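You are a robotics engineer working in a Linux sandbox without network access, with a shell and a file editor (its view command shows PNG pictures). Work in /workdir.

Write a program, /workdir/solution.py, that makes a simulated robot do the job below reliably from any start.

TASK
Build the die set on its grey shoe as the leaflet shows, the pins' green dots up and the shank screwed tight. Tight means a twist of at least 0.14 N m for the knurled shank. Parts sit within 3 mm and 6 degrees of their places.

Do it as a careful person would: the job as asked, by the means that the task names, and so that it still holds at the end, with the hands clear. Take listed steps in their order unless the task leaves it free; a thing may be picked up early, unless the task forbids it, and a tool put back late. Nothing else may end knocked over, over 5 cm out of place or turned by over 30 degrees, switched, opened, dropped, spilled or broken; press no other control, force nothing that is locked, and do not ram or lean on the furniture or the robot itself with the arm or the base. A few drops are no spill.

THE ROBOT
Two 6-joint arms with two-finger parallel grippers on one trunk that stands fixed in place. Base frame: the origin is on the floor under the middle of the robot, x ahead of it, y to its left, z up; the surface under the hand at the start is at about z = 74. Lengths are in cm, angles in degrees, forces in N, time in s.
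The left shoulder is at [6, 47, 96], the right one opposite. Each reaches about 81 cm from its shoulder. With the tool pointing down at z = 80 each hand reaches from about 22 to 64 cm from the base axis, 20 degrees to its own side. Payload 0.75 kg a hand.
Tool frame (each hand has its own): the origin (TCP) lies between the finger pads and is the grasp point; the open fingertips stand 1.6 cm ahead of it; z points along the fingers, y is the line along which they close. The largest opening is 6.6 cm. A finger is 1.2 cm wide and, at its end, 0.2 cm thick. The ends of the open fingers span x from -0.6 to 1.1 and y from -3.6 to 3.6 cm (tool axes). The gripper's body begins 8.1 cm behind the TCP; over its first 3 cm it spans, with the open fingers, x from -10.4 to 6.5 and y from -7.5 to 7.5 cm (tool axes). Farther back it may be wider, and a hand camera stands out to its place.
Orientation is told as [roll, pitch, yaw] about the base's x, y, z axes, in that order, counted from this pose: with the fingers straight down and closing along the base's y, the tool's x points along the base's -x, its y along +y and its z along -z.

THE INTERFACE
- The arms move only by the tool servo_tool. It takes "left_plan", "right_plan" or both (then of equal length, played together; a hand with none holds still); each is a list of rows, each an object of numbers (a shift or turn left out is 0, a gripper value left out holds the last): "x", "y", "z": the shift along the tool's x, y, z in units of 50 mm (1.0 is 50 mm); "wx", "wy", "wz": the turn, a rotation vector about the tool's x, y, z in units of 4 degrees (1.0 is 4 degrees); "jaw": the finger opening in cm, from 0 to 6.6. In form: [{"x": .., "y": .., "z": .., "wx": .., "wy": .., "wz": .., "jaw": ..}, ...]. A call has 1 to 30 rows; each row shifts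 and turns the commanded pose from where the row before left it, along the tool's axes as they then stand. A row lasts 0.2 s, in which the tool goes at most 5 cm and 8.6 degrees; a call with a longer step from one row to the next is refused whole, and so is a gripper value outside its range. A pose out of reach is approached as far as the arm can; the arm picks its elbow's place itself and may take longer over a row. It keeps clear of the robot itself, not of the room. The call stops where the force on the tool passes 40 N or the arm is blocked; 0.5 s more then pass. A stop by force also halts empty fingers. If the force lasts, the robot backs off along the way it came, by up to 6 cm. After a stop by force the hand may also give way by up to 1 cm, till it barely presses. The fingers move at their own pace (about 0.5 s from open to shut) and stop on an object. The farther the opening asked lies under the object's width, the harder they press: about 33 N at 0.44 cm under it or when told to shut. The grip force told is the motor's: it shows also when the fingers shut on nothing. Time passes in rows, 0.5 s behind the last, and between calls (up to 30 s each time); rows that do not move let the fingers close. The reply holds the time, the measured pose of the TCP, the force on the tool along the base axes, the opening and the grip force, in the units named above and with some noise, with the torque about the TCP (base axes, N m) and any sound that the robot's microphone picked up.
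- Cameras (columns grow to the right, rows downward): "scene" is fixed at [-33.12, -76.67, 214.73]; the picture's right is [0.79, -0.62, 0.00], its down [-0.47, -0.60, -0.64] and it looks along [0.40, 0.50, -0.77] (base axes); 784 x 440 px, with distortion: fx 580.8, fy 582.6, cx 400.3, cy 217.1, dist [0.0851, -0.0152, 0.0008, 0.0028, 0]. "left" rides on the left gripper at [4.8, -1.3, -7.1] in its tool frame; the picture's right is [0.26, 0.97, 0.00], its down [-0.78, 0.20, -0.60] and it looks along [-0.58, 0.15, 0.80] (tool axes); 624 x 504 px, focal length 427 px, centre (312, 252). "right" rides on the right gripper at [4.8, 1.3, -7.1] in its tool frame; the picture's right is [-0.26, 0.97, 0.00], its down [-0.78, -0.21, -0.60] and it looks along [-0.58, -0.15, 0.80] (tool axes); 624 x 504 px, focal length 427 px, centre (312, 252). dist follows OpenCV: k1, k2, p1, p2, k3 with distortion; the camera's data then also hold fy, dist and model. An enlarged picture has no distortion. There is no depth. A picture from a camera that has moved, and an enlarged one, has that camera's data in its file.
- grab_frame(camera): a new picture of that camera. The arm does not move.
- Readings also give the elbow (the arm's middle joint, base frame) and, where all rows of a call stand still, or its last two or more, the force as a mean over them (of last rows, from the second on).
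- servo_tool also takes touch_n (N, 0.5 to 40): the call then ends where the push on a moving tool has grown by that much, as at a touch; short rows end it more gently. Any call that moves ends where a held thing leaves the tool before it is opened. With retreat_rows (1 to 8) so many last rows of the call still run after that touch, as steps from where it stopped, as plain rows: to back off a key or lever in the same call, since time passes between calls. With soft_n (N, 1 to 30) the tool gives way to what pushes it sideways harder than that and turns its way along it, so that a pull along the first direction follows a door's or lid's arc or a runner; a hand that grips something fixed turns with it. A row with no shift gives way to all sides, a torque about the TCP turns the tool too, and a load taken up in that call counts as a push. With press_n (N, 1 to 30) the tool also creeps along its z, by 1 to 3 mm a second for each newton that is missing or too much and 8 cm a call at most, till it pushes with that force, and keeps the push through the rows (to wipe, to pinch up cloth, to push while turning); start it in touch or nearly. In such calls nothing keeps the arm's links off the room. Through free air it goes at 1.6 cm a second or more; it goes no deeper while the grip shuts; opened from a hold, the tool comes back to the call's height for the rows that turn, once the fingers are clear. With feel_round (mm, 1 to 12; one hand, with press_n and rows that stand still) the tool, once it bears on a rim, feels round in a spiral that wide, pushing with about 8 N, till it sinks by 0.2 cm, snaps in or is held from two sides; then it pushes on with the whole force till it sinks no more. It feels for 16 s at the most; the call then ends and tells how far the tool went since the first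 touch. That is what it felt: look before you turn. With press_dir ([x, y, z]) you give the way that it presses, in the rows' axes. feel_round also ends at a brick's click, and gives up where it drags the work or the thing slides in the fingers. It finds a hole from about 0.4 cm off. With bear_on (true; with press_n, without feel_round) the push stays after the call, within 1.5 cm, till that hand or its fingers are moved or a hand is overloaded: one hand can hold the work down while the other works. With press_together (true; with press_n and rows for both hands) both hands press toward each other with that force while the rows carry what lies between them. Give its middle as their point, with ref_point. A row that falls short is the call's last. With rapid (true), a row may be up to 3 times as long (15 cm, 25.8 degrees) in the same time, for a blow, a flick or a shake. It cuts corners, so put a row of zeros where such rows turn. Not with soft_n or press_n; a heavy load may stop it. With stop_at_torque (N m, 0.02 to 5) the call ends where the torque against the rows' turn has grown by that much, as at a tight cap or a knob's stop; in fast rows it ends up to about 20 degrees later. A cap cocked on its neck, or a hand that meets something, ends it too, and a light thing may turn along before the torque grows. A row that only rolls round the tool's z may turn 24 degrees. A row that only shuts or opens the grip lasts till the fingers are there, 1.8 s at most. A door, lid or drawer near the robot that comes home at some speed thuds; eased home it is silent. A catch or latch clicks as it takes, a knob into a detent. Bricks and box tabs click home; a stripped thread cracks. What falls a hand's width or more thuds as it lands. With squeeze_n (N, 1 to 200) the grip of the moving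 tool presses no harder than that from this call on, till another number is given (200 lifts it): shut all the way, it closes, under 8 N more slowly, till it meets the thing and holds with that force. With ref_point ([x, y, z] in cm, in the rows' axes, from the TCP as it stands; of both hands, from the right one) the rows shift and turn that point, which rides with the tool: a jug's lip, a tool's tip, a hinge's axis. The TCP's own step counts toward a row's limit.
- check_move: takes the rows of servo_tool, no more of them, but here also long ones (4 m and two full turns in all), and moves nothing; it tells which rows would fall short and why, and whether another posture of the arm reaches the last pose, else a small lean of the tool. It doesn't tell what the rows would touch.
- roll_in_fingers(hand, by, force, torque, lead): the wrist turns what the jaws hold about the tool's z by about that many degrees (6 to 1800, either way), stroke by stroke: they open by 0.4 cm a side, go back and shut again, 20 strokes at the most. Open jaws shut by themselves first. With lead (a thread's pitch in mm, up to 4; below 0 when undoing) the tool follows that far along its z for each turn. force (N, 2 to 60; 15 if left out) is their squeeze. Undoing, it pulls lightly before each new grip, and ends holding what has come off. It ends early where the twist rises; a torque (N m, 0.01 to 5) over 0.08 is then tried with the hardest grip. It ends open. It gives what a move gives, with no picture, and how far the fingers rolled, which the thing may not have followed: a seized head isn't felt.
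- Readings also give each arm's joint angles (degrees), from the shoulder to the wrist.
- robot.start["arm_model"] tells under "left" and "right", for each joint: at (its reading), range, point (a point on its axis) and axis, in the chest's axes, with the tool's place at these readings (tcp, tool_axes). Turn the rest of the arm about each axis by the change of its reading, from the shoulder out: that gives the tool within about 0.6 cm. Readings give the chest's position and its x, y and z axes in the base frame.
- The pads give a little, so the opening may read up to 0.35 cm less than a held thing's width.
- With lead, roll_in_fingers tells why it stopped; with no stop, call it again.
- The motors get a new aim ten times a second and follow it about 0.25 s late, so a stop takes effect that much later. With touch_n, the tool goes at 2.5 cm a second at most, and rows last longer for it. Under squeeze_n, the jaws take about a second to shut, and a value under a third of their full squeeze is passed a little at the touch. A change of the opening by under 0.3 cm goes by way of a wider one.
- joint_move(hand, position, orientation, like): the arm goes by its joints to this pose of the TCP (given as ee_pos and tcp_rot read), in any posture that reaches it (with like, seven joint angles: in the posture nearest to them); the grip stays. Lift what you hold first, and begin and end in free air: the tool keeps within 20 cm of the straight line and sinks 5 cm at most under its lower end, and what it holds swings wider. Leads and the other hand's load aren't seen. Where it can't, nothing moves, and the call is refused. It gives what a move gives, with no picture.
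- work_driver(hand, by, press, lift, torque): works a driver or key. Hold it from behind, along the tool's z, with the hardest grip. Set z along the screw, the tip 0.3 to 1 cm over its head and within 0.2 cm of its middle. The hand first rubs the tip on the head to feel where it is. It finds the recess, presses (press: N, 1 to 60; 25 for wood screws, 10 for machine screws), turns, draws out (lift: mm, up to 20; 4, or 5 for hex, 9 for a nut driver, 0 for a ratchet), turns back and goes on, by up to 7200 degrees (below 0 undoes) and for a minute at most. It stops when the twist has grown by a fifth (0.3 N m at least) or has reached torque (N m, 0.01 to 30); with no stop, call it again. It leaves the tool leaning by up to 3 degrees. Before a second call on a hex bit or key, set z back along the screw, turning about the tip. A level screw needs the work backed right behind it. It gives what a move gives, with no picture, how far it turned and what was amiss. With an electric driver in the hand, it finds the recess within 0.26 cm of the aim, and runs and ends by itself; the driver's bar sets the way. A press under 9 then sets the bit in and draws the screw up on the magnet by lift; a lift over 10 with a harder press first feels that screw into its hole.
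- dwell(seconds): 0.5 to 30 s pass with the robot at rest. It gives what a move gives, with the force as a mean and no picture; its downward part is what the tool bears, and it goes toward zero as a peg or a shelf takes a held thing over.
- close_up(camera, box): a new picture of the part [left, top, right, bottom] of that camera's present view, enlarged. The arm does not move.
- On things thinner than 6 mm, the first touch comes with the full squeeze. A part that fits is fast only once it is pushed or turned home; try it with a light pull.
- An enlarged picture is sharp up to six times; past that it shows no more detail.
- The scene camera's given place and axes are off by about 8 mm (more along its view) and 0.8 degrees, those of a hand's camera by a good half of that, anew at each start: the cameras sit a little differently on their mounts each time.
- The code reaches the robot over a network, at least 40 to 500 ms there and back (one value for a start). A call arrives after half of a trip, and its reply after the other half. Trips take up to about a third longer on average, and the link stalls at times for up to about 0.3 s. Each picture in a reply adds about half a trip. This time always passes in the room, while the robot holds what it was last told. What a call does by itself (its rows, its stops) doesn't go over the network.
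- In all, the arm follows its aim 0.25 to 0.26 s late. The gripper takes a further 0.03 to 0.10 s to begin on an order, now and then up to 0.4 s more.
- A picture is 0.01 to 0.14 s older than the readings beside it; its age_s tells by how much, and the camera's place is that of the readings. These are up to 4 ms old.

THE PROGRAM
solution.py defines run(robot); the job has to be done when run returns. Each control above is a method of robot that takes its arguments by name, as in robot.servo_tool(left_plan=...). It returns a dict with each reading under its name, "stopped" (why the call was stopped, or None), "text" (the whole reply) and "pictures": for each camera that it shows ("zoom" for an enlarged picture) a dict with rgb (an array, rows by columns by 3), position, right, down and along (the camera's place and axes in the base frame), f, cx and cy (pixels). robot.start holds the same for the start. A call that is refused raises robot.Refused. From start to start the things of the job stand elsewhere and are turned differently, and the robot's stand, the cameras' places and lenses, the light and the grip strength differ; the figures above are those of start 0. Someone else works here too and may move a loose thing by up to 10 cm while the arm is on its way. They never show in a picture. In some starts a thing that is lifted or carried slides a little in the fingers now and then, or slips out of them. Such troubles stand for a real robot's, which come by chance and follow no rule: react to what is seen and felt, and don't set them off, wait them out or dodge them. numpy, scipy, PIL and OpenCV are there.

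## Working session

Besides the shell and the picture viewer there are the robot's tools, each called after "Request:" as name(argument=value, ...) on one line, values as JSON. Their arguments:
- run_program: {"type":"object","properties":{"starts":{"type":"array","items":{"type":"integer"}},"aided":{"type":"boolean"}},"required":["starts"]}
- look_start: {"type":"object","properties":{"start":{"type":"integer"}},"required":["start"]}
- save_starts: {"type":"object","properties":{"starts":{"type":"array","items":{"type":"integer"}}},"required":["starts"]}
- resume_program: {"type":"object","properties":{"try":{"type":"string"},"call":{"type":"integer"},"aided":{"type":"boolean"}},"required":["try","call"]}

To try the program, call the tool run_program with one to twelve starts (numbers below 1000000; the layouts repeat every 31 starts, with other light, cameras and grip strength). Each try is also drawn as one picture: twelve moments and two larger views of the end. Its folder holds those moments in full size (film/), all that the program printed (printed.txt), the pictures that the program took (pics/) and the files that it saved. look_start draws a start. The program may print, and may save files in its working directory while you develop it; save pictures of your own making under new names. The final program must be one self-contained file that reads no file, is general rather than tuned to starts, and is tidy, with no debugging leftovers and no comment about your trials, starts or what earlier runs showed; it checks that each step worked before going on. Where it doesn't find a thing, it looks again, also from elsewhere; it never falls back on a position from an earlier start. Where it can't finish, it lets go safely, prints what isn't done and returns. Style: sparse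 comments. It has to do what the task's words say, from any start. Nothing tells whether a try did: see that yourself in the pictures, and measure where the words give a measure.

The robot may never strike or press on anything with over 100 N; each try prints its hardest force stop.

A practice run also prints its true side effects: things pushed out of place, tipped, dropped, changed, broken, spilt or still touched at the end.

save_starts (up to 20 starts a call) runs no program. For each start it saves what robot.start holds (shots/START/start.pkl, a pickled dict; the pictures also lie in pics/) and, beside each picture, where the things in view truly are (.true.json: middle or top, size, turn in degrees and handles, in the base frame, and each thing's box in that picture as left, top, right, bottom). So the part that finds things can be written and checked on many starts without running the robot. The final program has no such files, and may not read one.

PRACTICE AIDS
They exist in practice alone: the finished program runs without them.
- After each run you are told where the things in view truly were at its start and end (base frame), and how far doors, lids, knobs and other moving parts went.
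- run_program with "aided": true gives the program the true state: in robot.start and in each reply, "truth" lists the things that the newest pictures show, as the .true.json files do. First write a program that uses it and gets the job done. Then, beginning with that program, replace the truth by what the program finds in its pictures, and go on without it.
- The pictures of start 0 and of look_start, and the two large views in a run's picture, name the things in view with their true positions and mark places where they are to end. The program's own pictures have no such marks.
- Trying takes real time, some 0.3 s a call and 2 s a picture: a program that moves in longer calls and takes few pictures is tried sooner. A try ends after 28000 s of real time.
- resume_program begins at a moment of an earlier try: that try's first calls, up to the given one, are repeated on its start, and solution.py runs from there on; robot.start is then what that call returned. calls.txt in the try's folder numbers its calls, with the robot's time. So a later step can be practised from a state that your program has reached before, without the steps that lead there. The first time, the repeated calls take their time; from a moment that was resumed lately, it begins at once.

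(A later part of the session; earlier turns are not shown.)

```bash
cd /workdir; cat src/g_job.py
```

```text
# ---------------------------------------------------------------- the job

# The leaflet's steps: the part, its seat on the shoe and the heights above it at which it has to find a way in.
STEPS = [("button", (0, ROW_Y, 1.6), (0.9,)), ("post", (0, POST_Y, 1.4), (1.1,))]
STEPS += [(kind, (x, ROW_Y, z), (entry,)) for kind, z, entry in (("pin", 0.5, 2.0), ("spring", 2.5, 5.2), ("bush", 4.7, 3.0))
          for x in (PIN_X, -PIN_X)]
STEPS += [("plate", (0, ROW_Y, 5.25), (2.45, 1.45)), ("punch", (0, ROW_Y, 3.85), (3.7,)), ("shank", (0, ROW_Y, 7.3), (1.5,))]
PITCH, SHANK_HOME, TIGHT = 0.15, 6.7, 0.2
PARK = (27, 45, 108)
SURVEY = {"left": [(26, 42), (42, 38), (42, 14), (26, 16)], "right": [(26, -24), (42, -22), (36, -6), (24, -2)]}


class Job:
    def __init__(self, robot):
        self.robot = robot
        self.arms = [Arm(robot, "left"), Arm(robot, "right")]
        self.world = Map(self.arms)
        self.out, self.view, self.steps = None, None, list(STEPS)

    # -------- moving and looking

    def gets_to(self, arm, T, **options):
        """Goes up, across and down to about the pose T. Gives whether it has got there."""
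        if self.out not in (None, arm):
            self.park(self.out)
        self.out = arm
        goal = arm.within_reach(arm.reading_for(T))
        for step in (4.0, 2.0, 1.0, 1.0):
            stopped = arm.send(route(self.world, arm, goal), step=step, wait=1, **options)
            self.check_hold(arm)
            if not stopped and norm(gap(arm.read, goal)[:3]) < 3:
                return True
        return False

    def travel(self, arm, T, **options):
        if not self.gets_to(arm, T, **options):
            arm.wary += 1
            raise Trouble("the arm does not get there")

    def park(self, arm):
        self.out = arm
        self.travel(arm, pose(np.array(PARK) * [1, arm.sign, 1], DOWN))
        self.out = None

    def look(self, arm, **options):
        """Takes a picture into the map. Gives the bodies seen."""
        self.view = arm.picture()
        slid = self.world.follow_slide(self.view) if arm.held else np.zeros(6)
        seen = self.world.update(self.view, **options)
        if norm(slid[:3]) > 1.0 or norm(slid[3:]) > 10 * DEG:
            raise Trouble(f"the {arm.held.kind} has slid in the fingers")
        return seen

    def sees(self, arm, body):
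        return body in self.look(arm) and quality(body) + body.fit > 1.1

    def survey(self):
        views = []
        self.park(self.arms[1])
        for arm in self.arms:
            own = []
            for xy in SURVEY[arm.side]:
                self.travel(arm, pose([*xy, 104], hand_axes(-15 * DEG * arm.sign, -15 * DEG)), jaw=OPEN)
                own.append(arm.picture())
                if len(own) == 2:
                    arm.send([], wait=3, jaw=3.5)
                    self.world.set_mount(arm, [own[-1], arm.picture()])
            views += own
        self.world.draw_up(views)
        for xy in itertools.product((54, 30), (-25, 0, 22, 45)):
            if self.world.missing():
                self.look_at(np.r_[xy, TABLE], 30, 10)
        for body in self.world.loose:
            body.checked = True

    def look_at(self, target, distance, slant, turn=0.0, **options):
        """Looks with the nearer hand that can. Gives the bodies seen, or None if neither can."""
        def effort(arm):
            return norm(target[:2] - arm.shoulder[:2]) - (12 if arm is self.out else 0)

        holding = [arm for arm in self.arms if arm.held]
        for arm in holding or sorted(self.arms, key=effort):
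            T = view_pose(self.world, arm, target, distance, slant, turn)
            if T is not None and self.gets_to(arm, T, jaw=None if arm.held else OPEN):
                return self.look(arm, **options)
        return None

    def seats(self, kind):
        """The poses in which a part of that kind may sit in a hole or on a pin."""
        poses = [shoe.T @ pose(seat) for k, seat, _ in self.steps[:2] if k == kind for shoe in self.world.of("shoe")]
        return poses + self.world.holder_seats(kind)

    def examine(self, kind, at, enough):
        """Looks closely from several sides at what may be the part, and maps it once two looks agree."""
        earlier, blanks = [], 0
        for turn in (35, -35, 0, 70, -70, 15, -15):
            if self.look_at(at, 14 + 1.2 * SHAPES[kind].span, 25, turn, enough=1) is None:
                continue
            body = identify(self.view, kind, self.view.project(at), self.world.bodies, self.seats(kind))
            dbg(' examine', kind, body.middle, lean_of(body.T) / DEG, quality(body), tru(self, body))
            if quality(body) < 0.8 * enough or norm(body.middle - at) > 4 + body.shape.span:
                blanks += 1
                if blanks > 1 + len(earlier):
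                    break
                continue
            for other in earlier:
                along = body.T[:3, 2] @ other.T[:3, 2]
                alike = (abs(along) if kind == "spring" else along) > 0.97 and norm(body.middle - other.middle) < 0.9
                if alike and quality(body) + quality(other) > 2.1 * enough:
                    self.world.lay(body)
                    return True
            at, earlier = body.middle, earlier + [body]
        return False

    def hunt(self, kind, near, everywhere=True):
        """Looks for a missing part, first round the place given, then all over the bench."""
        world, tried = self.world, []
        spots = sorted(itertools.product((26, 42, 58), range(-32, 60, 17)), key=lambda xy: norm(xy - near))
        sights = [(near, 15, 0, 0.7), (near, 15, 70, 0.7)] + [(xy, 10, 0, 0.7) for xy in spots]
        sights += [(xy, 30, -40, 0.55) for xy in [near] + spots]
        for xy, slant, turn, enough in sights if everywhere else sights[:4]:
            count = len(world.of(kind))
            if self.look_at(np.r_[xy, TABLE], 30, slant, turn, enough=enough) is None:
                continue
            if kind not in GRIPS:
                if len(world.of(kind)) > count:
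                    return
                continue
            view, guesses = self.view, [b for b in world.of(kind) if not b.checked]
            for body in guesses:
                world.forget(body)
            pixels = [view.project(Body(kind, T).middle) for T in self.seats(kind) if view.shows(T[None, :3, 3])[0]]
            pixels += strangers(view, kind, world)
            guesses += [identify(view, kind, uv, world.bodies, self.seats(kind)) for uv in pixels]
            for body in sorted(guesses, key=lambda b: 0.02 * norm(b.xy - near) - quality(b)):
                fresh = not any(norm(body.xy - p) < 2.5 and e == enough for p, e in tried)
                if fresh and quality(body) > 0.7 * enough:
                    tried.append((body.xy, enough))
                    if self.examine(kind, body.middle, enough):
                        return

    def take_stock(self, kind):
        """Finds again what has gone from its place, and gives the loose parts of that kind."""
        world = self.world
        for body in [b for b in world.loose if b.kind in GRIPS and not b.checked]:
            world.lose(body)
        for other in world.missing():
            needed = other in ("shoe", kind) and not world.of(other)
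            if other in world.missing() and (needed or other in world.lost):
                self.hunt(other, world.lost.get(other, np.array([42.0, 10.0])), needed)
                if other not in world.missing() or not needed:
                    world.lost.pop(other, None)
        return world.of(kind) if world.shoe else []

    # -------- picking and placing

    def holding_turn(self, arm, body, T, hold):
        turn = stance(self.world, arm, body, T, hold, slack=1.5)[1]
        if turn is None:
            raise Trouble(f"the {body.kind} cannot be held there")
        return turn

    def check_hold(self, arm):
        body = arm.held
        if body and arm.jaw < 0.6:
            body.T, arm.held = arm.tool @ arm.grip, None
            self.world.lose(body)
            raise Trouble(f"the {body.kind} has slipped out of the hand")

    def pick(self, arm, body, hold):
        world, grip, turn = self.world, hold.grip, self.holding_turn(arm, body, body.T, hold)
        over = body.hull[:, 2].max() - apply(body.T @ turn @ inv(grip), PAD)[2] + 0.4

        def above(height):
            return drawn_back(body.T @ turn @ inv(grip), height)

        self.travel(arm, above(over + 5), jaw=opening_at(world, arm, body, above(0), hold.width))
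        for height, doubt in ((over + 1.2, 0.4), (0.7, 0.2)):
            world.loosen(body, spread_of(doubt, yaw=2))
            if not self.sees(arm, body):
                world.lose(body)
                raise Trouble(f"the {body.kind} is not where it was")
            arm.settle(above(height), within=0.2, rise=0.35, tries=6)
        if not arm.settle(above(0), within=0.1, rise=0.1) and norm(gap(arm.tool, above(0))[:3]) > 0.3:
            arm.wary += 2
            self.back_off(arm, body, hold.width)
            raise Trouble(f"the hand does not get to the {body.kind}")
        arm.send([], wait=3, jaw=0.0)
        if not -0.45 - 0.4 * (lean_of(body.T) > 0.3) < arm.jaw - hold.width < 0.25 + 0.5 * (lean_of(body.T) > 0.3):
            self.back_off(arm, body, hold.width)
            world.lose(body)
            raise Trouble(f"the fingers did not close on the {body.kind}")
        start, arm.held = arm.tool, body
        arm.grip = inv(start) @ body.T @ turn
        arm.grip[1, 3] -= apply(arm.grip, apply(inv(grip), PAD))[1]
        world.enter(body, SLIDE + spread_of(0.1, 0.1, 3, 3) * (lean_of(body.T) > DEG))
        X = np.vstack([body.hull, body.T[:3, 3]])
        caught = [h for h in np.arange(0.3, 7, 0.45) if room_for(world, X + max(0.3, h - 0.6) * UP, body).min() < 0.1]
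        for height in caught + [max(caught + [1.5]) + 2]:
            arm.edge_to(shifted(start, height * UP), arm.grip[:3, 3])
            self.check_hold(arm)
        self.look(arm)

    def put(self, arm, place, entries=()):
        """Sets the held part down at place(), threading it in at each entry's height above that."""
        body = arm.held
        turn = self.holding_turn(arm, body, place(), Hold(arm.grip, arm.jaw, False))

        def at(height):
            return shifted(place() @ turn @ inv(arm.grip), height * UP)

        def height():
            return (arm.tool @ arm.grip)[2, 3] - place()[2, 3]

        def sink(to, **options):
            stopped = arm.edge_to(at(to), arm.grip[:3, 3], touching=True, **options)
            self.check_hold(arm)
            dbg('  sink', options.get('push'), options.get('stir'), (inv(place()) @ arm.tool @ arm.grip)[:3, 3], (inv(place()) @ arm.tool @ arm.grip)[:2, 2] * 57, arm.force[2])
            return not stopped

        def lower(floor, patience):
            stuck, lowest = 0, height()
            while stuck <= patience and height() > floor + 0.15:
                z = height()
                stride = 0.45 if any(0 < entry - z < 0.6 for entry in entries) else 0.9
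                if not sink(z if stuck else max(z - stride, floor - 0.1), push=stuck and 1.5 + stuck, stir=0.3 * (stuck > 1)):
                    break
                stuck, lowest = (0, height()) if height() < lowest - 0.15 else (stuck + 1, lowest)

        def thread_in(entry, aside):
            foot = arm.grip[:3, 3]
            arm.settle(shifted(at(entry - 0.05), aside - 0.35 * arm.swoop(foot)), foot, within=0.05)
            dbg(' entry', (inv(place()) @ arm.tool @ arm.grip)[:3, 3], (inv(place()) @ arm.tool @ arm.grip)[:2, 2] * 57, arm.force[2])
            for push in (0, 1.5, 3):
                if not sink(entry - 0.3, using=SHOULDER, push=push) or height() < entry - 0.2:
                    break
            return height() < entry - 0.2

        top = max(entries, default=0.0)
        self.travel(arm, at(top + 4))
        self.look(arm)
        stops = arm.stops
        for attempt in range(8):
            arm.settle(at(top + 1.1), arm.grip[:3, 3], within=0.2, rise=0.35, tries=6)
            if norm(gap(arm.tool, at(top + 1.1))[:3]) > 1.0 or arm.stops > stops + 1:
                arm.wary += 2
                raise Trouble(f"the hand does not get there with the {body.kind}")
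            self.look(arm)
            self.check_hold(arm)
            aside = rot_z(2.4 * attempt) @ [0.09 * (attempt > 1), 0, 0]
            if all(thread_in(entry, aside) for entry in entries):
                lower(0, 3 if entries else 1)
                sink(height(), push=2.0)
                self.look(arm)
                dbg(' home', attempt, height(), lean_of(body.T) / DEG, arm.force[2], tru(self, body))
                home = height() < max(0.3, min(entries, default=0) - 0.8) and lean_of(inv(place()) @ body.T) < 6 * DEG
                if home or attempt and not entries:
                    return self.release(arm)
            for z in np.arange(height() + 0.4, top + 0.6, 0.5):
                arm.edge_to(at(z), arm.grip[:3, 3])
        raise Trouble(f"the {body.kind} does not go in")

    def release(self, arm):
        body = arm.held
        arm.edge_to(arm.tool, touching=True)
        body.T, arm.held = arm.tool @ arm.grip, None
        self.world.enter(body, spread_of(0.7, 0.7, 2, 2 if body.shape.box else 0))
        self.back_off(arm, body, arm.jaw)

    def back_off(self, arm, body, width):
        arm.send([], wait=3, jaw=opening_at(self.world, arm, body, arm.tool, width))
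        arm.edge_to(drawn_back(arm.tool, 3.5), step=1.5)

    def set_down(self, arm, T):
        body = arm.held
        self.put(arm, lambda: T)
        self.world.lay(body)
        if propped(body) > 0.3 or not self.sees(arm, body):
            self.world.lose(body)

    def empty_hands(self):
        """Sets a held part down close by: upright if it can be, or else as it hangs."""
        for arm in (arm for arm in self.arms if arm.held):
            body, hold = arm.held, Hold(arm.grip, arm.jaw, False)
            body.T = arm.tool @ arm.grip
            spots = sorted(free_spots(self.world, body, arm, arm)[:150], key=lambda T: norm(T[:2, 3] - body.xy))
            spots += [shifted(body.T, [*(T[:2, 3] - body.xy), TABLE - body.hull[:, 2].min()]) for T in spots]
            T = next((T for T in spots if stance(self.world, arm, body, T, hold)[0] < 40), None)
            if T is None:
                raise Trouble(f"there is no room to put the {body.kind} down")
            self.set_down(arm, T)

    def sits(self, body, seat, arm=None):
        """Whether the part is seen in that seat, at once from the arm given or else from elsewhere."""
        for turn in [None] * bool(arm) + [0, 50, -50]:
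            seen = self.look(arm) if turn is None else self.look_at(body.middle, 17, 40, turn) or []
            if body not in self.world.loose or not self.world.shoe:
                break
            off = inv(self.world.shoe.T @ seat) @ body.T
            top = apply(off, body.shape.height * UP) - (body.shape.height + 0.1) * UP
            dbg(' sits', body in seen, top, round(lean_of(off) / DEG, 1), round(quality(body), 2), tru(self, body))
            if body in seen and quality(body) > 0.6 and norm(top[:2]) < 0.35 and abs(top[2]) < 0.3 and lean_of(off) < 4 * DEG:
                self.world.build_in(body, seat)
                return True
        return False

    def advance(self, bodies):
        """Takes one of the parts a stage nearer to its seat. Gives the step that this completes, if any."""
        world, (kind, seat, entries) = self.world, self.steps[0]
        for step, body in itertools.product(self.steps[:2], bodies):
            there = step[0] == kind and norm(body.middle - Body(kind, world.shoe.T @ pose(step[1])).middle) < 0.9
            if there and self.sits(body, pose(step[1])):
                return step
        goal = world.shoe.T @ pose(seat)
        bodies = sorted(world.of(kind), key=lambda b: -norm(b.middle - self.arms[0].shoulder) - 30 * b.hull[:, 2].min())
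        for slack, body in itertools.product((0.0, 1.0), bodies):
            carry = Planner(world, body, slack).next_carry(goal)
            if carry:
                break
        else:
            for body in bodies:
                world.lose(body)
            for arm in self.arms:
                arm.wary /= 2
            raise Trouble(f"no hand can take the {kind}")
        dbg('=====', kind, carry.arm.side, round(np.arctan2(-carry.hold.grip[0, 2], -carry.hold.grip[2, 2]) / DEG), 'm' * carry.hold.makeshift, slack, body.xy, round(lean_of(body.T) / DEG), '->', carry.goal[:3, 3], round(lean_of(carry.goal) / DEG), round(carry.cost))
        self.pick(carry.arm, body, carry.hold)
        if carry.goal is not goal:
            return self.set_down(carry.arm, carry.goal)
        shoe = world.shoe
        self.put(carry.arm, lambda: shoe.T @ pose(seat), entries)
        return self.steps[0] if self.sits(body, pose(seat), carry.arm) else world.lose(body)

    def build_next(self):
        kind, last = self.steps[0][0], "it does not stay there"
        for arm in self.arms:
            arm.wary = 0.0
        for _ in range(12):
            try:
                self.empty_hands()
                bodies = self.take_stock(kind)
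                if not bodies:
                    last = "it or the shoe is not to be found"
                    break
                done = self.advance(bodies)
                if done:
                    return self.steps.remove(done)
            except Trouble as trouble:
                dbg('TROUBLE', trouble)
                last = trouble
        raise Trouble(f"the {kind} did not get to its place: {last}")

    # -------- screwing

    def around_shank(self, arm, roll, height=0.0):
        """The tool's pose round the knurl with the wrist rolled so far: upright, or as nearly so as the arm reaches."""
        knurl = apply(self.world.built[-1].T, (GRIPS["shank"][0][0] + height) * UP)
        for lean in np.arange(0, 15, 0.25) * DEG:
            R = hand_axes(arm.heading_to(knurl), lean)
            T = pose(knurl - TIP_Z * R[:, 2], R)
            q = arm.joints(arm.reading_for(T))
            if q[2] > 27 * DEG:
                break
        return T @ pose(0, rot_z(roll - q[5]))

    def close_in_on_shank(self, arm, roll, height):
        self.look(arm)
        T = self.around_shank(arm, roll, height)
        arm.settle(T, np.zeros(3), within=0.2 if height else 0.09, rise=0.35 if height else 0.2)
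        if norm(gap(arm.tool, T)[:3] * [1, 1, 0.4]) > 0.4 + 0.3 * height:
            raise Trouble("the hand does not get to the shank")

    def stroke(self, arm, snug):
        """Grips the shank and turns it on. Gives whether it has got snug or, if it was that, tight."""
        body, width, start = self.world.built[-1], GRIPS["shank"][0][1], -(20 if snug else 130) * DEG
        arm.roll(start - 6 * DEG - arm.joints(arm.read)[5])
        self.close_in_on_shank(arm, start, 0.0)
        if snug:
            arm.roll(4 * DEG)
            friction = arm.twist()
        arm.send([], wait=3, jaw=0.0)
        if abs(arm.jaw - width) > 0.3:
            raise Trouble("the fingers did not close on the shank")
        if snug:
            twists = [0.0]
            while len(twists) < 11 and sum(t > TIGHT for t in twists) < 3 and twists[-1] < 1.45 * TIGHT and arm.jaw > width - 0.25:
                arm.roll(3 * DEG, touching=True)
                twists.append(arm.twist() - friction)
            dbg(' twist', np.array(twists), friction, arm.jaw)
            done = np.mean(sorted(twists)[-2:]) > TIGHT
        else:
            done = bool(arm.roll(-2 * start, 9 * DEG, touching=True, stop_at_torque=0.08))
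        body.seat[2, 3] = max(SHANK_HOME, body.seat[2, 3] - PITCH * (arm.joints(arm.read)[5] - start) / (2 * np.pi))
        dbg(' stroke', body.seat[2, 3], snug, done, arm.jaw, arm.reply['left_finger_force'], arm.force, tru(self, body))
        arm.send([], wait=3, jaw=width + WIDE)
        return done

    def screw_down(self, arm):
        """Turns the shank stroke by stroke till the wrist feels it tight."""
        opening, snug = GRIPS["shank"][0][1] + WIDE, False
        self.travel(arm, self.around_shank(arm, 0, 8), jaw=opening)
        try:
            for height in (4.5, 0.5):
                self.close_in_on_shank(arm, 0, height)
            for _ in range(12):
                was_snug, snug = snug, self.stroke(arm, snug)
                if was_snug and snug:
                    return
            raise Trouble("its twist does not rise")
        finally:
            arm.send([], wait=3, jaw=opening)
            arm.edge_to(self.around_shank(arm, arm.joints(arm.read)[5], 5), step=1.5)

    def tighten(self):
        arm, shank, last = self.arms[0], self.world.built[-1], "it is not seen to sit on the plate"
        for _ in range(3):
            try:
                self.screw_down(arm)
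                shank.seat[2, 3] = SHANK_HOME
                if self.sees(arm, shank):
                    dbg(' screwed', tru(self, shank))
                    return
            except Trouble as trouble:
                dbg('TROUBLE', trouble)
                last = trouble
        raise Trouble(f"the shank does not get tight: {last}")

    def withdraw(self):
        """Lets go of what is still held and takes the hands away."""
        try:
            self.empty_hands()
        except Trouble as trouble:
            print("Could not put a part down:", trouble)
        if self.out:
            self.park(self.out)


def run(robot):
    job = Job(robot)
    try:
        job.survey()
        while job.steps:
            job.build_next()
        job.tighten()
        print("The die set is built and its shank is tight.")
    except (Trouble, robot.Refused) as trouble:
        undone = [step[0] for step in job.steps] + ["tightening the shank"]
        print(f"Stopped, as {trouble}. Not done: {', '.join(undone)}.")
    try:
        job.withdraw()
    except (Trouble, robot.Refused) as trouble:
        print("Could not take the hands away:", trouble)
```

```bash
cd /workdir; cat src/e_map.py
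```

```text
# ---------------------------------------------------------------- the map of the bench

COUNTS = {"shoe": 1, "holder": 1, "plate": 1, "spring": 2, "bush": 2, "shank": 1, "punch": 1, "pin": 2,
          "post": 1, "button": 1}
BLOCKS = ("shoe", "holder")
AREA = np.array([[15.0, -44.0], [80.0, 62.0]])
SLIDE = np.array([0.1, 0.02, 0.1, 0.5 * DEG, 2 * DEG, 0.5 * DEG])
SPIGOT = {"button": 0.9, "post": 1.1}
# The score of a plain match, for the parts whose outlines are faint.
PLAIN = {"pin": 0.5, "punch": 0.7, "shank": 0.65, "button": 0.7}


def spread_of(level=0.0, height=0.0, lean=0.0, yaw=0.0):
    return np.array([level, level, height, lean * DEG, lean * DEG, yaw * DEG])


def quality(body):
    return body.score / PLAIN.get(body.kind, 0.75)


def top_view(view, colour, z, cell):
    """The picture's colour map laid on the height z, and where on it the camera sees."""
    x, y = (np.arange(a, b, cell) for a, b in AREA.T)
    X = np.stack(np.broadcast_arrays(x[:, None], y, z), -1).astype(float)
    uv = view.project(X)
    seen = (uv > 3).all(2) & (uv < view.size - 4).all(2) & (view.depth(X) < 75)
    seen[seen] = view.shows(X[seen], 0.15)
    return X, sample(view.colour(colour), uv) * seen, seen.astype(np.float32)


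def smear(image, kernel):
    return cv2.filter2D(image, -1, kernel.astype(np.float32) / kernel.sum(), borderType=cv2.BORDER_CONSTANT)


def sightings(view, kind):
    """Rough upright poses at which the picture has the part's colour with bare bench round it."""
    shape = SHAPES[kind]
    r0, r1, z = shape.patch
    cell = 0.5 if shape.box else 0.25
    X, colour, seen = top_view(view, shape.colour, TABLE + z, cell)
    bench = sample(view.colour("bench"), view.project(X)) * seen
    k = cell * np.arange(-int((shape.radius + 2.5) / cell), int((shape.radius + 2.5) / cell) + 1)
    x, y = np.broadcast_arrays(k[:, None], k)
    yaws, scores = np.arange(0, 180, 12) * DEG if shape.box else [0.0], []
    for yaw in yaws:
        if shape.box:
            out = shape.distance(np.dstack([x, y, 0 * x + z / 2]) @ rot_z(yaw))
            own, rim = out < 0, (out > 0.8) & (out < 2.3)
            around = rim
        else:
            r = np.hypot(x, y)
            own, rim = (r >= r0 - 0.05) & (r <= r1 + 0.05), (r > shape.radius + 0.2) & (r < shape.radius + 1.0)
            around = (r > shape.radius + 0.5) & (r < shape.radius + 2.5)
        own_seen, rim_seen = smear(seen, own), smear(seen, rim) + 1e-3
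        score = smear(colour, own) / np.maximum(own_seen, 0.7) - smear(colour, rim) / rim_seen
        scores.append(score * (smear(bench, around) > 0.25) * (own_seen > 0.6))
    best, score = np.argmax(scores, axis=0), np.max(scores, axis=0)
    found = []
    while len(found) < COUNTS[kind] + 2 and score.max() > 0.2:
        at = np.unravel_index(score.argmax(), score.shape)
        found.append(pose([*X[at][:2], TABLE], rot_z(yaws[best[at]])))
        score[norm(X - X[at]) < (5 if shape.box else 2.5)] = 0
    return found + [T @ pose(0, rot_z(np.pi)) for T in found if kind == "shoe"]


def strangers(view, kind, world):
    """Pixels round which the picture has the part's colour and edges that no known body explains."""
    uv = np.dstack(np.meshgrid(*(np.arange(1.5, n, 4) for n in view.size)))
    X = view.on_level(uv.reshape(-1, 2), TABLE + 1)
    free = view.shows(X, 0.3) & (X[:, :2] > AREA[0] + 3).all(1) & (X[:, :2] < AREA[1]).all(1)
    free &= (X[:, 0] > world.front - 1) & (world.leaflet.distance(X) > 0.5) & (view.depth(X) < 60)
    view, free = view.without(world.bodies), free.reshape(uv.shape[:2]).astype(np.float32)
    edges, colour = (cv2.GaussianBlur(cv2.resize(m, free.shape[::-1], interpolation=cv2.INTER_AREA) * free, (0, 0), 4)
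                     for m in (ramp(np.hypot(*view.grain(1.0)), 0.25, 0.6), view.colour(SHAPES[kind].flank) * view.heed))
    score, found = edges * np.sqrt(colour), []
    while len(found) < 3 and score.max() > 0.015:
        found.append(uv[np.unravel_index(score.argmax(), score.shape)])
        score[norm(uv - found[-1]) < 50] = 0
    return found


def fit_alone(view, body, known, stiffness, pivot):
    """Draws one body's outline onto the picture's edges, with the camera taken as known."""
    total = np.zeros(6)
    for spread in np.geomspace((0.8 if body.shape.box else 0.25) * view.f / max(15.0, view.depth(body.middle)), 1.5, 8):
        outline = view.outline(body, known)
        if len(outline[0]) < 10:
            return
        X, G, miss, body.fit = view.pulls(body, outline, spread)
        J = np.c_[G, np.cross(X - pivot, G)]
        d = np.linalg.solve(J.T @ J + stiffness, J.T @ miss - stiffness @ total)
        body.T, total = nudged(pose(pivot), d) @ shifted(body.T, -pivot), total + d


def bores_shown(view, body, known):
    """How well the picture shows a block's bores (0 to 1), with a little slack in the camera's pose."""
    body = Body(body.kind, body.T)
    fit_alone(view, body, known, np.diag(spread_of(1.0, 1.0, 4, 4) ** -2.0), body.middle)
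    X, along = view.outline(body, known)
    inner = (abs(X[:, :2]) < np.array(body.shape.box[:2]) - 0.3).all(1)
    return view.pulls(body, (X[inner], along[inner]), 3)[3] * body.fit if inner.sum() > 5 else 0.0


def groove(view, T):
    """How plainly a pin at T shows the dark groove near its foot."""
    eye = apply(inv(T), view.eye)
    z, a = np.meshgrid(np.arange(1.1, 2.5, 0.03), np.arctan2(eye[1], eye[0]) + np.linspace(-0.8, 0.8, 21))
    light = sample(view.tones[False], view.project(apply(T, np.dstack([1.1 * np.cos(a), 1.1 * np.sin(a), z])))).mean(2)
    return np.clip(np.minimum(light[:, :-10], light[:, 10:]) - light[:, 5:-5], -0.02, 0.3).mean(0).max()


def propped(body):
    """How plainly the body leans otherwise than it could on a flat surface, from 0 to 1."""
    return ramp(abs(lean_of(body.T) / DEG - body.rest), 5, 15)


def can_rest(body, known):
    """How credible it is, from 0 to 1, that the body rests there: borne, balanced and not inside anything."""
    X = body.hull
    room = np.min([o.distance(X) for o in known] + [X[:, 2] - TABLE], axis=0)
    inside = np.any([o.shape.holds(apply(inv(o.T), X), -0.6) for o in known] + [X[:, 2] < TABLE - 0.7], axis=0)
    feet, a = X[room < max(0.6, room.min() + 0.3), :2] - body.xy, np.arange(12) * 30 * DEG
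    overhang = -(feet @ [np.cos(a), np.sin(a)]).max(0).min()
    return ramp(room.min(), 1.5, 0.7) * ramp(inside.mean(), 0.2, 0.03) * (1 - propped(body) * ramp(overhang, 0.1, 0.8))


def identify(view, kind, uv, known, seats=()):
    """The part, standing, leaning or lying on whatever is there, that best explains the picture round a pixel."""
    shape, levels, rest = SHAPES[kind], [TABLE], view.without(known)
    for other in known:
        top = apply(other.T, [0, 0, other.shape.patch[2]])[2]
        under = view.on_level(uv, top + min(shape.radius, shape.height / 2)) * [1, 1, 0] + (top - 0.7) * UP
        if other.distance(under) < 0.7 * shape.span and min(abs(top - z) for z in levels) > 0.9:
            levels.append(top)
    if shape.box:
        leans = [(0, 0), (15, 0)] + [(lean, 90) for lean in (20, 45, 65, 90)]
    else:
        leans = [(lean, 0) for lean in shape.lying + (25, 65, 115) * (len(levels) > 1)]
    attitudes = [(lean, yaw, spin) for lean, spin in leans for yaw in range(0, 360, 30)]
    attitudes += [] if shape.box else [(0, 0, 0), (180, 0, 0)]

    def merit(body):
        return (body.score - 0.1 - 0.06 * propped(body)) * np.sqrt(len(view.outline(body, known)[0]))

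    def fitted(T, judge=view if shape.box else rest):
        body = Body(kind, T)
        fit_alone(view, body, known, np.diag(spread_of(1.0, *((1.0, 15) if shape.box else (0.3, 6)), 15) ** -2.0), body.middle)
        scores = judge.search(body, 0, known)[0], judge.search(body, 0, known, detail=16, by_hue=False)[0]
        unhidden = len(view.outline(body, known)[0]) / (1 + len(view.outline(body)[0]))
        body.score = np.mean(scores) * can_rest(body, known) * ramp(view.shows(body.hull).mean() * unhidden, 0.2, 0.75)
        body.score *= ramp(body.fit, 0.3, 0.75) if shape.box else 1
        return body

    tried = []
    for level, attitude in itertools.product(levels, np.array(attitudes) * DEG):
        body = Body(kind, shape.resting(np.zeros(2), level, *attitude))
        body.T = shifted(body.T, view.on_level(uv, body.middle[2]) - body.middle)
        reach = max(2.0, 0.8 * shape.span) * view.f / max(8.0, view.depth(body.middle))
        body.score, slid, turn = rest.search(body, reach, (), np.arange(-12, 13, 6) * DEG, min(10, 26 / shape.span))
        body.T = shifted(body.turned(turn), view.on_level(uv + slid, body.middle[2]) - body.middle)
        tried.append(body)
    best = [fitted(b.T) for b in sorted(sorted(tried, key=lambda b: b.score)[-30:], key=merit)[0 if shape.box else -10:]]
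    best += [fitted(b.reversed()) for b in sorted(best, key=merit)[-3:] if not shape.box]
    best += [fitted(T, view) for T in seats if norm(view.project(Body(kind, T).middle) - uv) < 60]
    body = max(best, key=merit)
    if kind == "spring" and body.T[2, 2] < 0:
        body.T = body.reversed()
    if kind == "pin" and abs(body.T[2, 2]) < 0.8 and groove(view, body.reversed()) > groove(view, body.T):
        body = fitted(body.reversed())
    return body


class Leaflet:
    """The standing leaflet as an obstacle: a wedge that rises away from its front edge."""

    HALF, SLOPE, HEIGHT = 21.0, 64 * DEG, 26.5

    def __init__(self):
        self.T = None

    def find(self, X, bench, paper):
        vote = ((paper - 2 * bench) / (paper + 2 * bench + 0.3)).astype(np.float32)
        k = 0.5 * np.arange(-52, 53)
        grid = np.dstack(np.broadcast_arrays(k[:, None], k, 0))
        best = 0.25
        for yaw in np.arange(-24, 25, 2) * DEG:
            x, y, _ = (grid @ rot_z(yaw)).transpose(2, 0, 1)
            sheet = (x > 0) & (x < 2.5) & (abs(y) < self.HALF)
            before = (abs(x) < 2.5) & (abs(y) < self.HALF + 3) & ~sheet
            beside = before & (x > 0)
            score = 0.45 * (smear(vote, sheet) - smear(vote, before)) - 0.1 * smear(vote, beside)
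            score *= X[..., 0] > 48
            if score.max() > best:
                best = score.max()
                self.T = pose(X[np.unravel_index(score.argmax(), score.shape)], rot_z(yaw))

    def distance(self, X):
        if self.T is None:
            return np.full(len(X), 99.0)
        x, y, z = apply(inv(self.T), X).T
        return np.max([z * np.cos(self.SLOPE) - x * np.sin(self.SLOPE), abs(y) - self.HALF - 2, z - self.HEIGHT], axis=0)


class Map:
    """One Kalman filter over the parts' poses and the arms' errors."""

    def __init__(self, arms):
        self.arms, self.loose, self.built, self.leaflet = arms, [], [], Leaflet()
        self.lost, self.front = {}, AREA[0, 0]
        self.P = np.zeros((0, 0))
        for arm in arms:
            self.enter(arm, ARM_SPREAD)

    def enter(self, item, spread):
        """Gives the item its slot, with nothing known beyond the spread."""
        if item.slot is None:
            item.slot = np.arange(len(spread)) + len(self.P)
            self.P = np.pad(self.P, (0, len(spread)))
        self.P[item.slot], self.P[:, item.slot] = 0, 0
        self.loosen(item, spread)

    def loosen(self, item, spread):
        self.P[item.slot, item.slot] += spread ** 2

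    def doubt(self, arm, share, bodies):
        """Gives up so much of what has been learnt about the arm and the bodies."""
        spread = share * ARM_SPREAD
        spread[MOUNT] = 0
        self.loosen(arm, spread)
        for body in bodies:
            self.loosen(body, spread_of(share, yaw=4 * share))

    def add(self, body, spread):
        self.loose.append(body)
        self.enter(body, spread)

    def lay(self, body):
        """Maps a part anew where it has come to rest, flat on the bench if it is nearly so."""
        shape, lean, rest = body.shape, lean_of(body.T) / DEG, body.rest
        flat = abs(rest - lean) < (3 if shape.box else 8) and body.hull[:, 2].min() < TABLE + 0.6
        if flat:
            yaw = np.arctan2(body.T[1, 2], body.T[0, 2]) if rest in shape.lying else yaw_of(body.T)
            body.T = shape.resting(body.xy, TABLE, rest * DEG, yaw)
        if body in self.loose:
            self.forget(body)
        body.checked = True
        self.add(body, spread_of(0.7, *((0.01, 0.1) if flat else (0.5, 4)), 4))

    def lose(self, body):
        if body in self.loose:
            self.forget(body)
        self.lost[body.kind] = body.xy

    def forget(self, body):
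        keep = np.setdiff1d(np.arange(len(self.P)), body.slot)
        self.P = self.P[np.ix_(keep, keep)]
        self.loose.remove(body)
        for item in self.loose:
            item.slot = np.searchsorted(keep, item.slot)
        body.slot = None

    def build_in(self, body, seat):
        self.forget(body)
        body.seat, body.T = seat, self.shoe.T @ seat
        self.built.append(body)

    @property
    def shoe(self):
        return next((b for b in self.loose if b.kind == "shoe"), None)

    @property
    def bodies(self):
        return self.loose + (self.built if self.shoe else [])

    def host(self, body):
        return body if body.seat is None else self.shoe

    def of(self, kind):
        return [b for b in self.loose if b.kind == kind]

    def missing(self):
        kinds = [b.kind for b in self.loose + self.built]
        return [kind for kind, n in COUNTS.items() if kinds.count(kind) < n]

    def set_mount(self, arm, views):
        at = arm.slot[MOUNT]
        arm.errors[MOUNT], self.P[np.ix_(at, at)] = fit_mount(arm, views)

    def shift(self, view, d):
        """Changes the state by d. Gives the camera's nudge for each of its arm's errors."""
        for arm in self.arms:
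            arm.errors = arm.errors + d[arm.slot]
        arm, camera = view.arm, view.arm.place_camera(view)
        for body in self.bodies:
            if body is arm.held:
                arm.grip = nudged(pose(PAD), d[body.slot]) @ shifted(arm.grip, -PAD)
                body.T = view.tool @ arm.grip
            else:
                body.T = nudged(body.T, d[body.slot]) if body.seat is None else self.shoe.T @ body.seat
        return camera

    def rows(self, view, camera, body, X, G):
        """How measures along G at the body's points X change with the state."""
        J, arm = np.zeros((len(X), len(self.P))), view.arm
        by_arm = -np.c_[G, np.cross(X - view.eye, G)] @ camera
        if body is arm.held:
            J[:, arm.slot[MOUNT]] = by_arm[:, MOUNT]
            J[:, body.slot] = np.c_[G, np.cross(X - apply(view.tool, PAD), G)] @ camera[:, MOUNT]
        else:
            host = self.host(body)
            J[:, arm.slot] = by_arm
            J[:, host.slot] = np.c_[G, np.cross(X - host.T[:3, 3], G)]
        return J

    def match(self, view):
        """Finds the known bodies one by one, each narrowing the search for the next.

        Gives the shift that it made to the state, the bodies found and those plainly not there.
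        """
        total, P = np.zeros(len(self.P)), self.P.copy()
        camera = self.shift(view, total)
        found, absent = [], []

        def rank(body):
            shown = view.shows(apply(body.T, body.shape.patch_points())).mean() if body.shape.box else 0.3
            return -min(shown, 0.7), list(COUNTS).index(body.kind)

        for body in sorted(self.bodies, key=rank):
            if not 2 < view.depth(body.middle) < 70 or abs(view.project(body.middle) - view.centre).max() > 700:
                continue
            X = apply(body.T, view.outline(body, self.bodies)[0])
            if len(X) < (40 if body.shape.box else 20):
                continue
            centre = X.mean(0)
            z, uv = view.depth(centre), view.project(centre)
            G = np.c_[np.eye(2), (view.centre - uv) / view.f] @ view.T[:3, :3].T * view.f / z
            J = self.rows(view, camera, body, np.array([centre] * 2), G)
            spin = np.zeros(len(P))
            spin[view.arm.slot], spin[self.host(body).slot[5]] = -camera[5], 1
            steps = int(min(5, 1.3 * np.sqrt(spin @ P @ spin) / DEG)) if body.shape.box else 0
            S = J @ P @ J.T
            reach = min(110, 3 * np.sqrt(np.linalg.eigvalsh(S).max()) + 0.12 * view.f / z + 2)
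            score, slid, turn = view.search(body, reach, self.bodies, 2 * DEG * np.arange(-steps, steps + 1))
            body.score = score
            if quality(body) < 0.4 + 0.25 * ramp(reach * z / view.f, 0.7, 2.0):
                patch = apply(body.T, body.finish()[1])
                if z < 45 and view.visible(body, patch, self.bodies).mean() > (0.9 if lean_of(body.T) < 0.6 else 0.35):
                    absent.append(body)
                continue
            turned = body.T[:3, 3] + rot_z(turn) @ (centre - body.T[:3, 3])
            miss, noise = slid + view.project(turned) - uv, [0.1 * view.f / z + 1.5] * 2
            if steps:
                J, miss, noise = np.vstack([J, spin]), np.r_[miss, turn], noise + [1.5 * DEG]
            K = P @ J.T @ np.linalg.inv(J @ P @ J.T + np.diag(noise) ** 2)
            own = apply(inv(body.T), centre)
            self.shift(view, K @ miss)
            left = K[:, :2] @ (uv + miss[:2] - view.project(apply(body.T, own)))
            total, P = total + K @ miss + left, P - K @ J @ P
            camera = self.shift(view, left)
            found.append(body)
        return total, found, absent

    def refine(self, view, total, found):
        """Draws the outlines of the bodies found onto the picture's edges. Gives those that fit."""
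        camera, after = self.shift(view, 0 * total), self.P
        for i, spread in enumerate((4, 3, 2.5, 2, 1.6, 1.4, 1.4)):
            if i in (0, 3):
                outlines = {body: view.outline(body, self.bodies) for body in found}
            H, g, kept = np.zeros_like(self.P), np.zeros(len(self.P)), []
            for body in (b for b in found if len(outlines[b][0]) >= 10):
                X, G, miss, body.fit = view.pulls(body, outlines[body], spread)
                if i < 4 or body.fit > 0.3:
                    J = self.rows(view, camera, body, X, G)
                    H, g = H + J.T @ J, g + J.T @ (miss + J @ total)
                    kept.append(body)
            after = np.linalg.solve(np.eye(len(H)) + self.P @ H, self.P)
            camera, total, found = self.shift(view, after @ g - total), after @ g, kept
        self.P = (after + after.T) / 2
        return found

    def follow_slide(self, view):
        """Looks for the held part wherever it may have slid or swung to between the pads. Gives how far that is."""
        arm, body = view.arm, view.arm.held
        arm.place_camera(view)
        pivot, axes = apply(view.tool, PAD), np.kron(np.eye(2), view.tool[:3, :3])
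        across = view.project(pivot + axes[:3, 0]) - view.project(pivot)
        before, others = view.tool @ arm.grip, [b for b in self.bodies if b is not body and b.distance(pivot) < 4]

        def merit(trial):
            plausible = ramp(trial.distance(pivot), 0.7, 0.3) * (1 - 0.8 * norm(gap(before, trial.T)[3:]))
            return plausible * (trial.score - 0.05) * np.sqrt(len(view.outline(trial, others)[0]))

        def guess(slide, swung):
            trial = Body(body.kind, view.tool @ pose(PAD + slide * UP, rot_y(swung)) @ shifted(arm.grip, -PAD))
            trial.score, slid, _ = view.search(trial, (0.25 + 0.2 * abs(slide)) * norm(across), others, detail=9)
            trial.T = shifted(trial.T, axes[:3, 0] * (slid @ across) / (across @ across))
            return trial

        def fitted(trial):
            fit_alone(view, trial, others, axes @ np.diag((SLIDE * [3, 1, 3, 1, 3, 1]) ** -2.0) @ axes.T, pivot)
            trial.score = view.search(trial, 0, others, detail=18)[0] * trial.fit
            return trial

        best = fitted(Body(body.kind, before))
        if quality(best) < 0.8 and best.fit < 0.85 and all(b.distance(best.hull).min() > 0 for b in others):
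            slides = np.r_[-2.4:-1:0.4, -0.9:1:0.3, 1.2:min(4.5, body.shape.span + 1):0.4]
            ways = itertools.product(slides, np.array([-35, -20, -9, 0, 9, 20, 35]) * DEG)
            other = max(map(fitted, sorted(itertools.starmap(guess, ways), key=merit)[-8:]), key=merit)
            dbg(' slide?', round(merit(best), 2), round(merit(other), 2))
            best = other if merit(other) > max(1.5, 1.6 * merit(best)) else best
        slid = gap(pose(pivot), best.T @ inv(before) @ pose(pivot))
        if quality(best) < 0.35 or norm(slid[:3]) < 0.25 and norm(slid[3:]) < 5 * DEG:
            return np.zeros(6)
        dbg(' SLID', body.kind, slid * [1, 1, 1, 57, 57, 57], round(quality(best), 2))
        arm.grip = inv(view.tool) @ best.T
        self.enter(body, 2 * SLIDE)
        return slid

    def holder_seats(self, kind):
        return [holder.T @ pose([x, 0, 4.0 - SPIGOT[kind]]) for holder in self.of("holder") for x in (-6, 6) if kind in SPIGOT]

    def candidates(self, view, kind, anywhere):
        """Upright parts of that kind that the picture may show whole, each with its score."""
        for T in self.holder_seats(kind) + (sightings(view, kind) if anywhere or kind not in SPIGOT else []):
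            body, on_bench = Body(kind, T), T[2, 3] < TABLE + 1
            if not view.shows(body.middle[None])[0]:
                continue
            for reach, turns in ((1.6, (-8, -4, 0, 4, 8)), (0.4, (-2, 0, 2))) if on_bench else ((0.6, (0,)),):
                top = apply(body.T, [0, 0, body.shape.patch[2]])
                body.score, slid, turn = view.search(body, reach * view.f / view.depth(top), self.bodies,
                                                     np.array(turns if body.shape.box else (0,)) * DEG)
                body.T = nudged(body.T, np.r_[view.on_level(view.project(top) + slid, top[2]) - top, 0, 0, turn])
            if body.shape.box:
                body.score *= 0.5 + 0.5 * ramp(bores_shown(view, body, self.bodies), 0.15, 0.5)
            if on_bench and kind in SPIGOT:
                body.score -= 0.15
            if view.visible(body, apply(body.T, body.shape.patch_points()), self.bodies).mean() > 0.8:
                yield body

    def discover(self, view, enough, wanted):
        """Adds the missing parts that the picture shows well enough, and gives them."""
        count = len(self.loose)
        for boxes in (True, False) if enough < 1 else ():
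            kinds = [kind for kind in self.missing() if kind in wanted and bool(SHAPES[kind].box) == boxes]
            tried = [body for kind in kinds for body in self.candidates(view, kind, enough < 0.7)]
            for body in sorted(tried, key=lambda b: -b.score * b.shape.radius ** 0.5):
                top = apply(body.T, [0, 0, body.shape.height])
                middle = top if body.T[2, 3] > TABLE + 1 else np.r_[body.xy, TABLE + 1]
                free = all(o.distance(middle) > 0.8 for o in self.bodies) and self.leaflet.distance(top[None]) > -1
                if quality(body) > enough and free and body.kind in self.missing():
                    self.add(body, spread_of(1.0, 0.01, 0.1, 3 if boxes else 0))
        return self.loose[count:]

    def update(self, view, enough=0.75, wanted=tuple(COUNTS)):
        """Takes in a picture. Gives the bodies that it shows."""
        arm = view.arm
        moved = gap(arm.looked_from, view.told)
        keep, at = np.exp(-0.05 - norm(moved[:3]) / 12 - norm(moved[3:])), arm.slot[REST]
        arm.looked_from = view.told
        arm.errors[REST] *= keep
        self.P[at] *= keep
        self.P[:, at] *= keep
        self.P[at, at] += (1 - keep ** 2) * ARM_SPREAD[REST] ** 2
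        for body in self.loose:
            self.loosen(body, SLIDE if body is arm.held else spread_of(0.015, yaw=0.05 if body.shape.box else 0))
        total, found, absent = self.match(view)
        new = self.discover(view, enough, wanted)
        if new:
            self.shift(view, -np.pad(total, (0, len(self.P) - len(total))))
            total, found, absent = self.match(view)
        fitting = self.refine(view, total, found)
        for doubt in (0.1, 0.3):
            strained = [b for b in found + absent if b.kind in BLOCKS and b not in new and not (b in fitting and b.fit > 0.55)]
            if strained:
                dbg(' strained', doubt, [(b.kind, round(b.score, 2), round(b.fit, 2)) for b in strained])
                self.doubt(arm, doubt, strained)
                total, found, absent = self.match(view)
                fitting = self.refine(view, total, found)
        dbg(absent=absent)
        for body in list(self.loose):
            body.misses = 0 if body in fitting else body.misses + (body in absent and body is not arm.held)
            if body.misses > 1:
                self.lose(body)
            elif body in new and not (body in fitting and body.fit > 0.65 * enough):
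                self.forget(body)
        return [b for b in fitting if b in self.bodies]

    def draw_up(self, views):
        """Makes the map from the first pictures: the big parts first, as they tell the arms' errors best."""
        for view in views[::-1]:
            self.update(view, 0.85, BLOCKS + ("plate",))
        for arm in self.arms:
            self.doubt(arm, 0.15, self.loose)
        for view in views[::-1]:
            self.update(view, 0.92)
        grids, bench, seen = zip(*(top_view(view, "bench", TABLE, 0.5) for view in views))
        X, bench, seen = grids[0], sum(bench), sum(seen)
        self.front = X[np.argmax(bench.sum(1) > 0.8 * seen.sum(1) + 1), 0, 0]
        self.leaflet.find(X, bench, seen - bench)
        for view in views:
            if self.missing():
                self.update(view)
```

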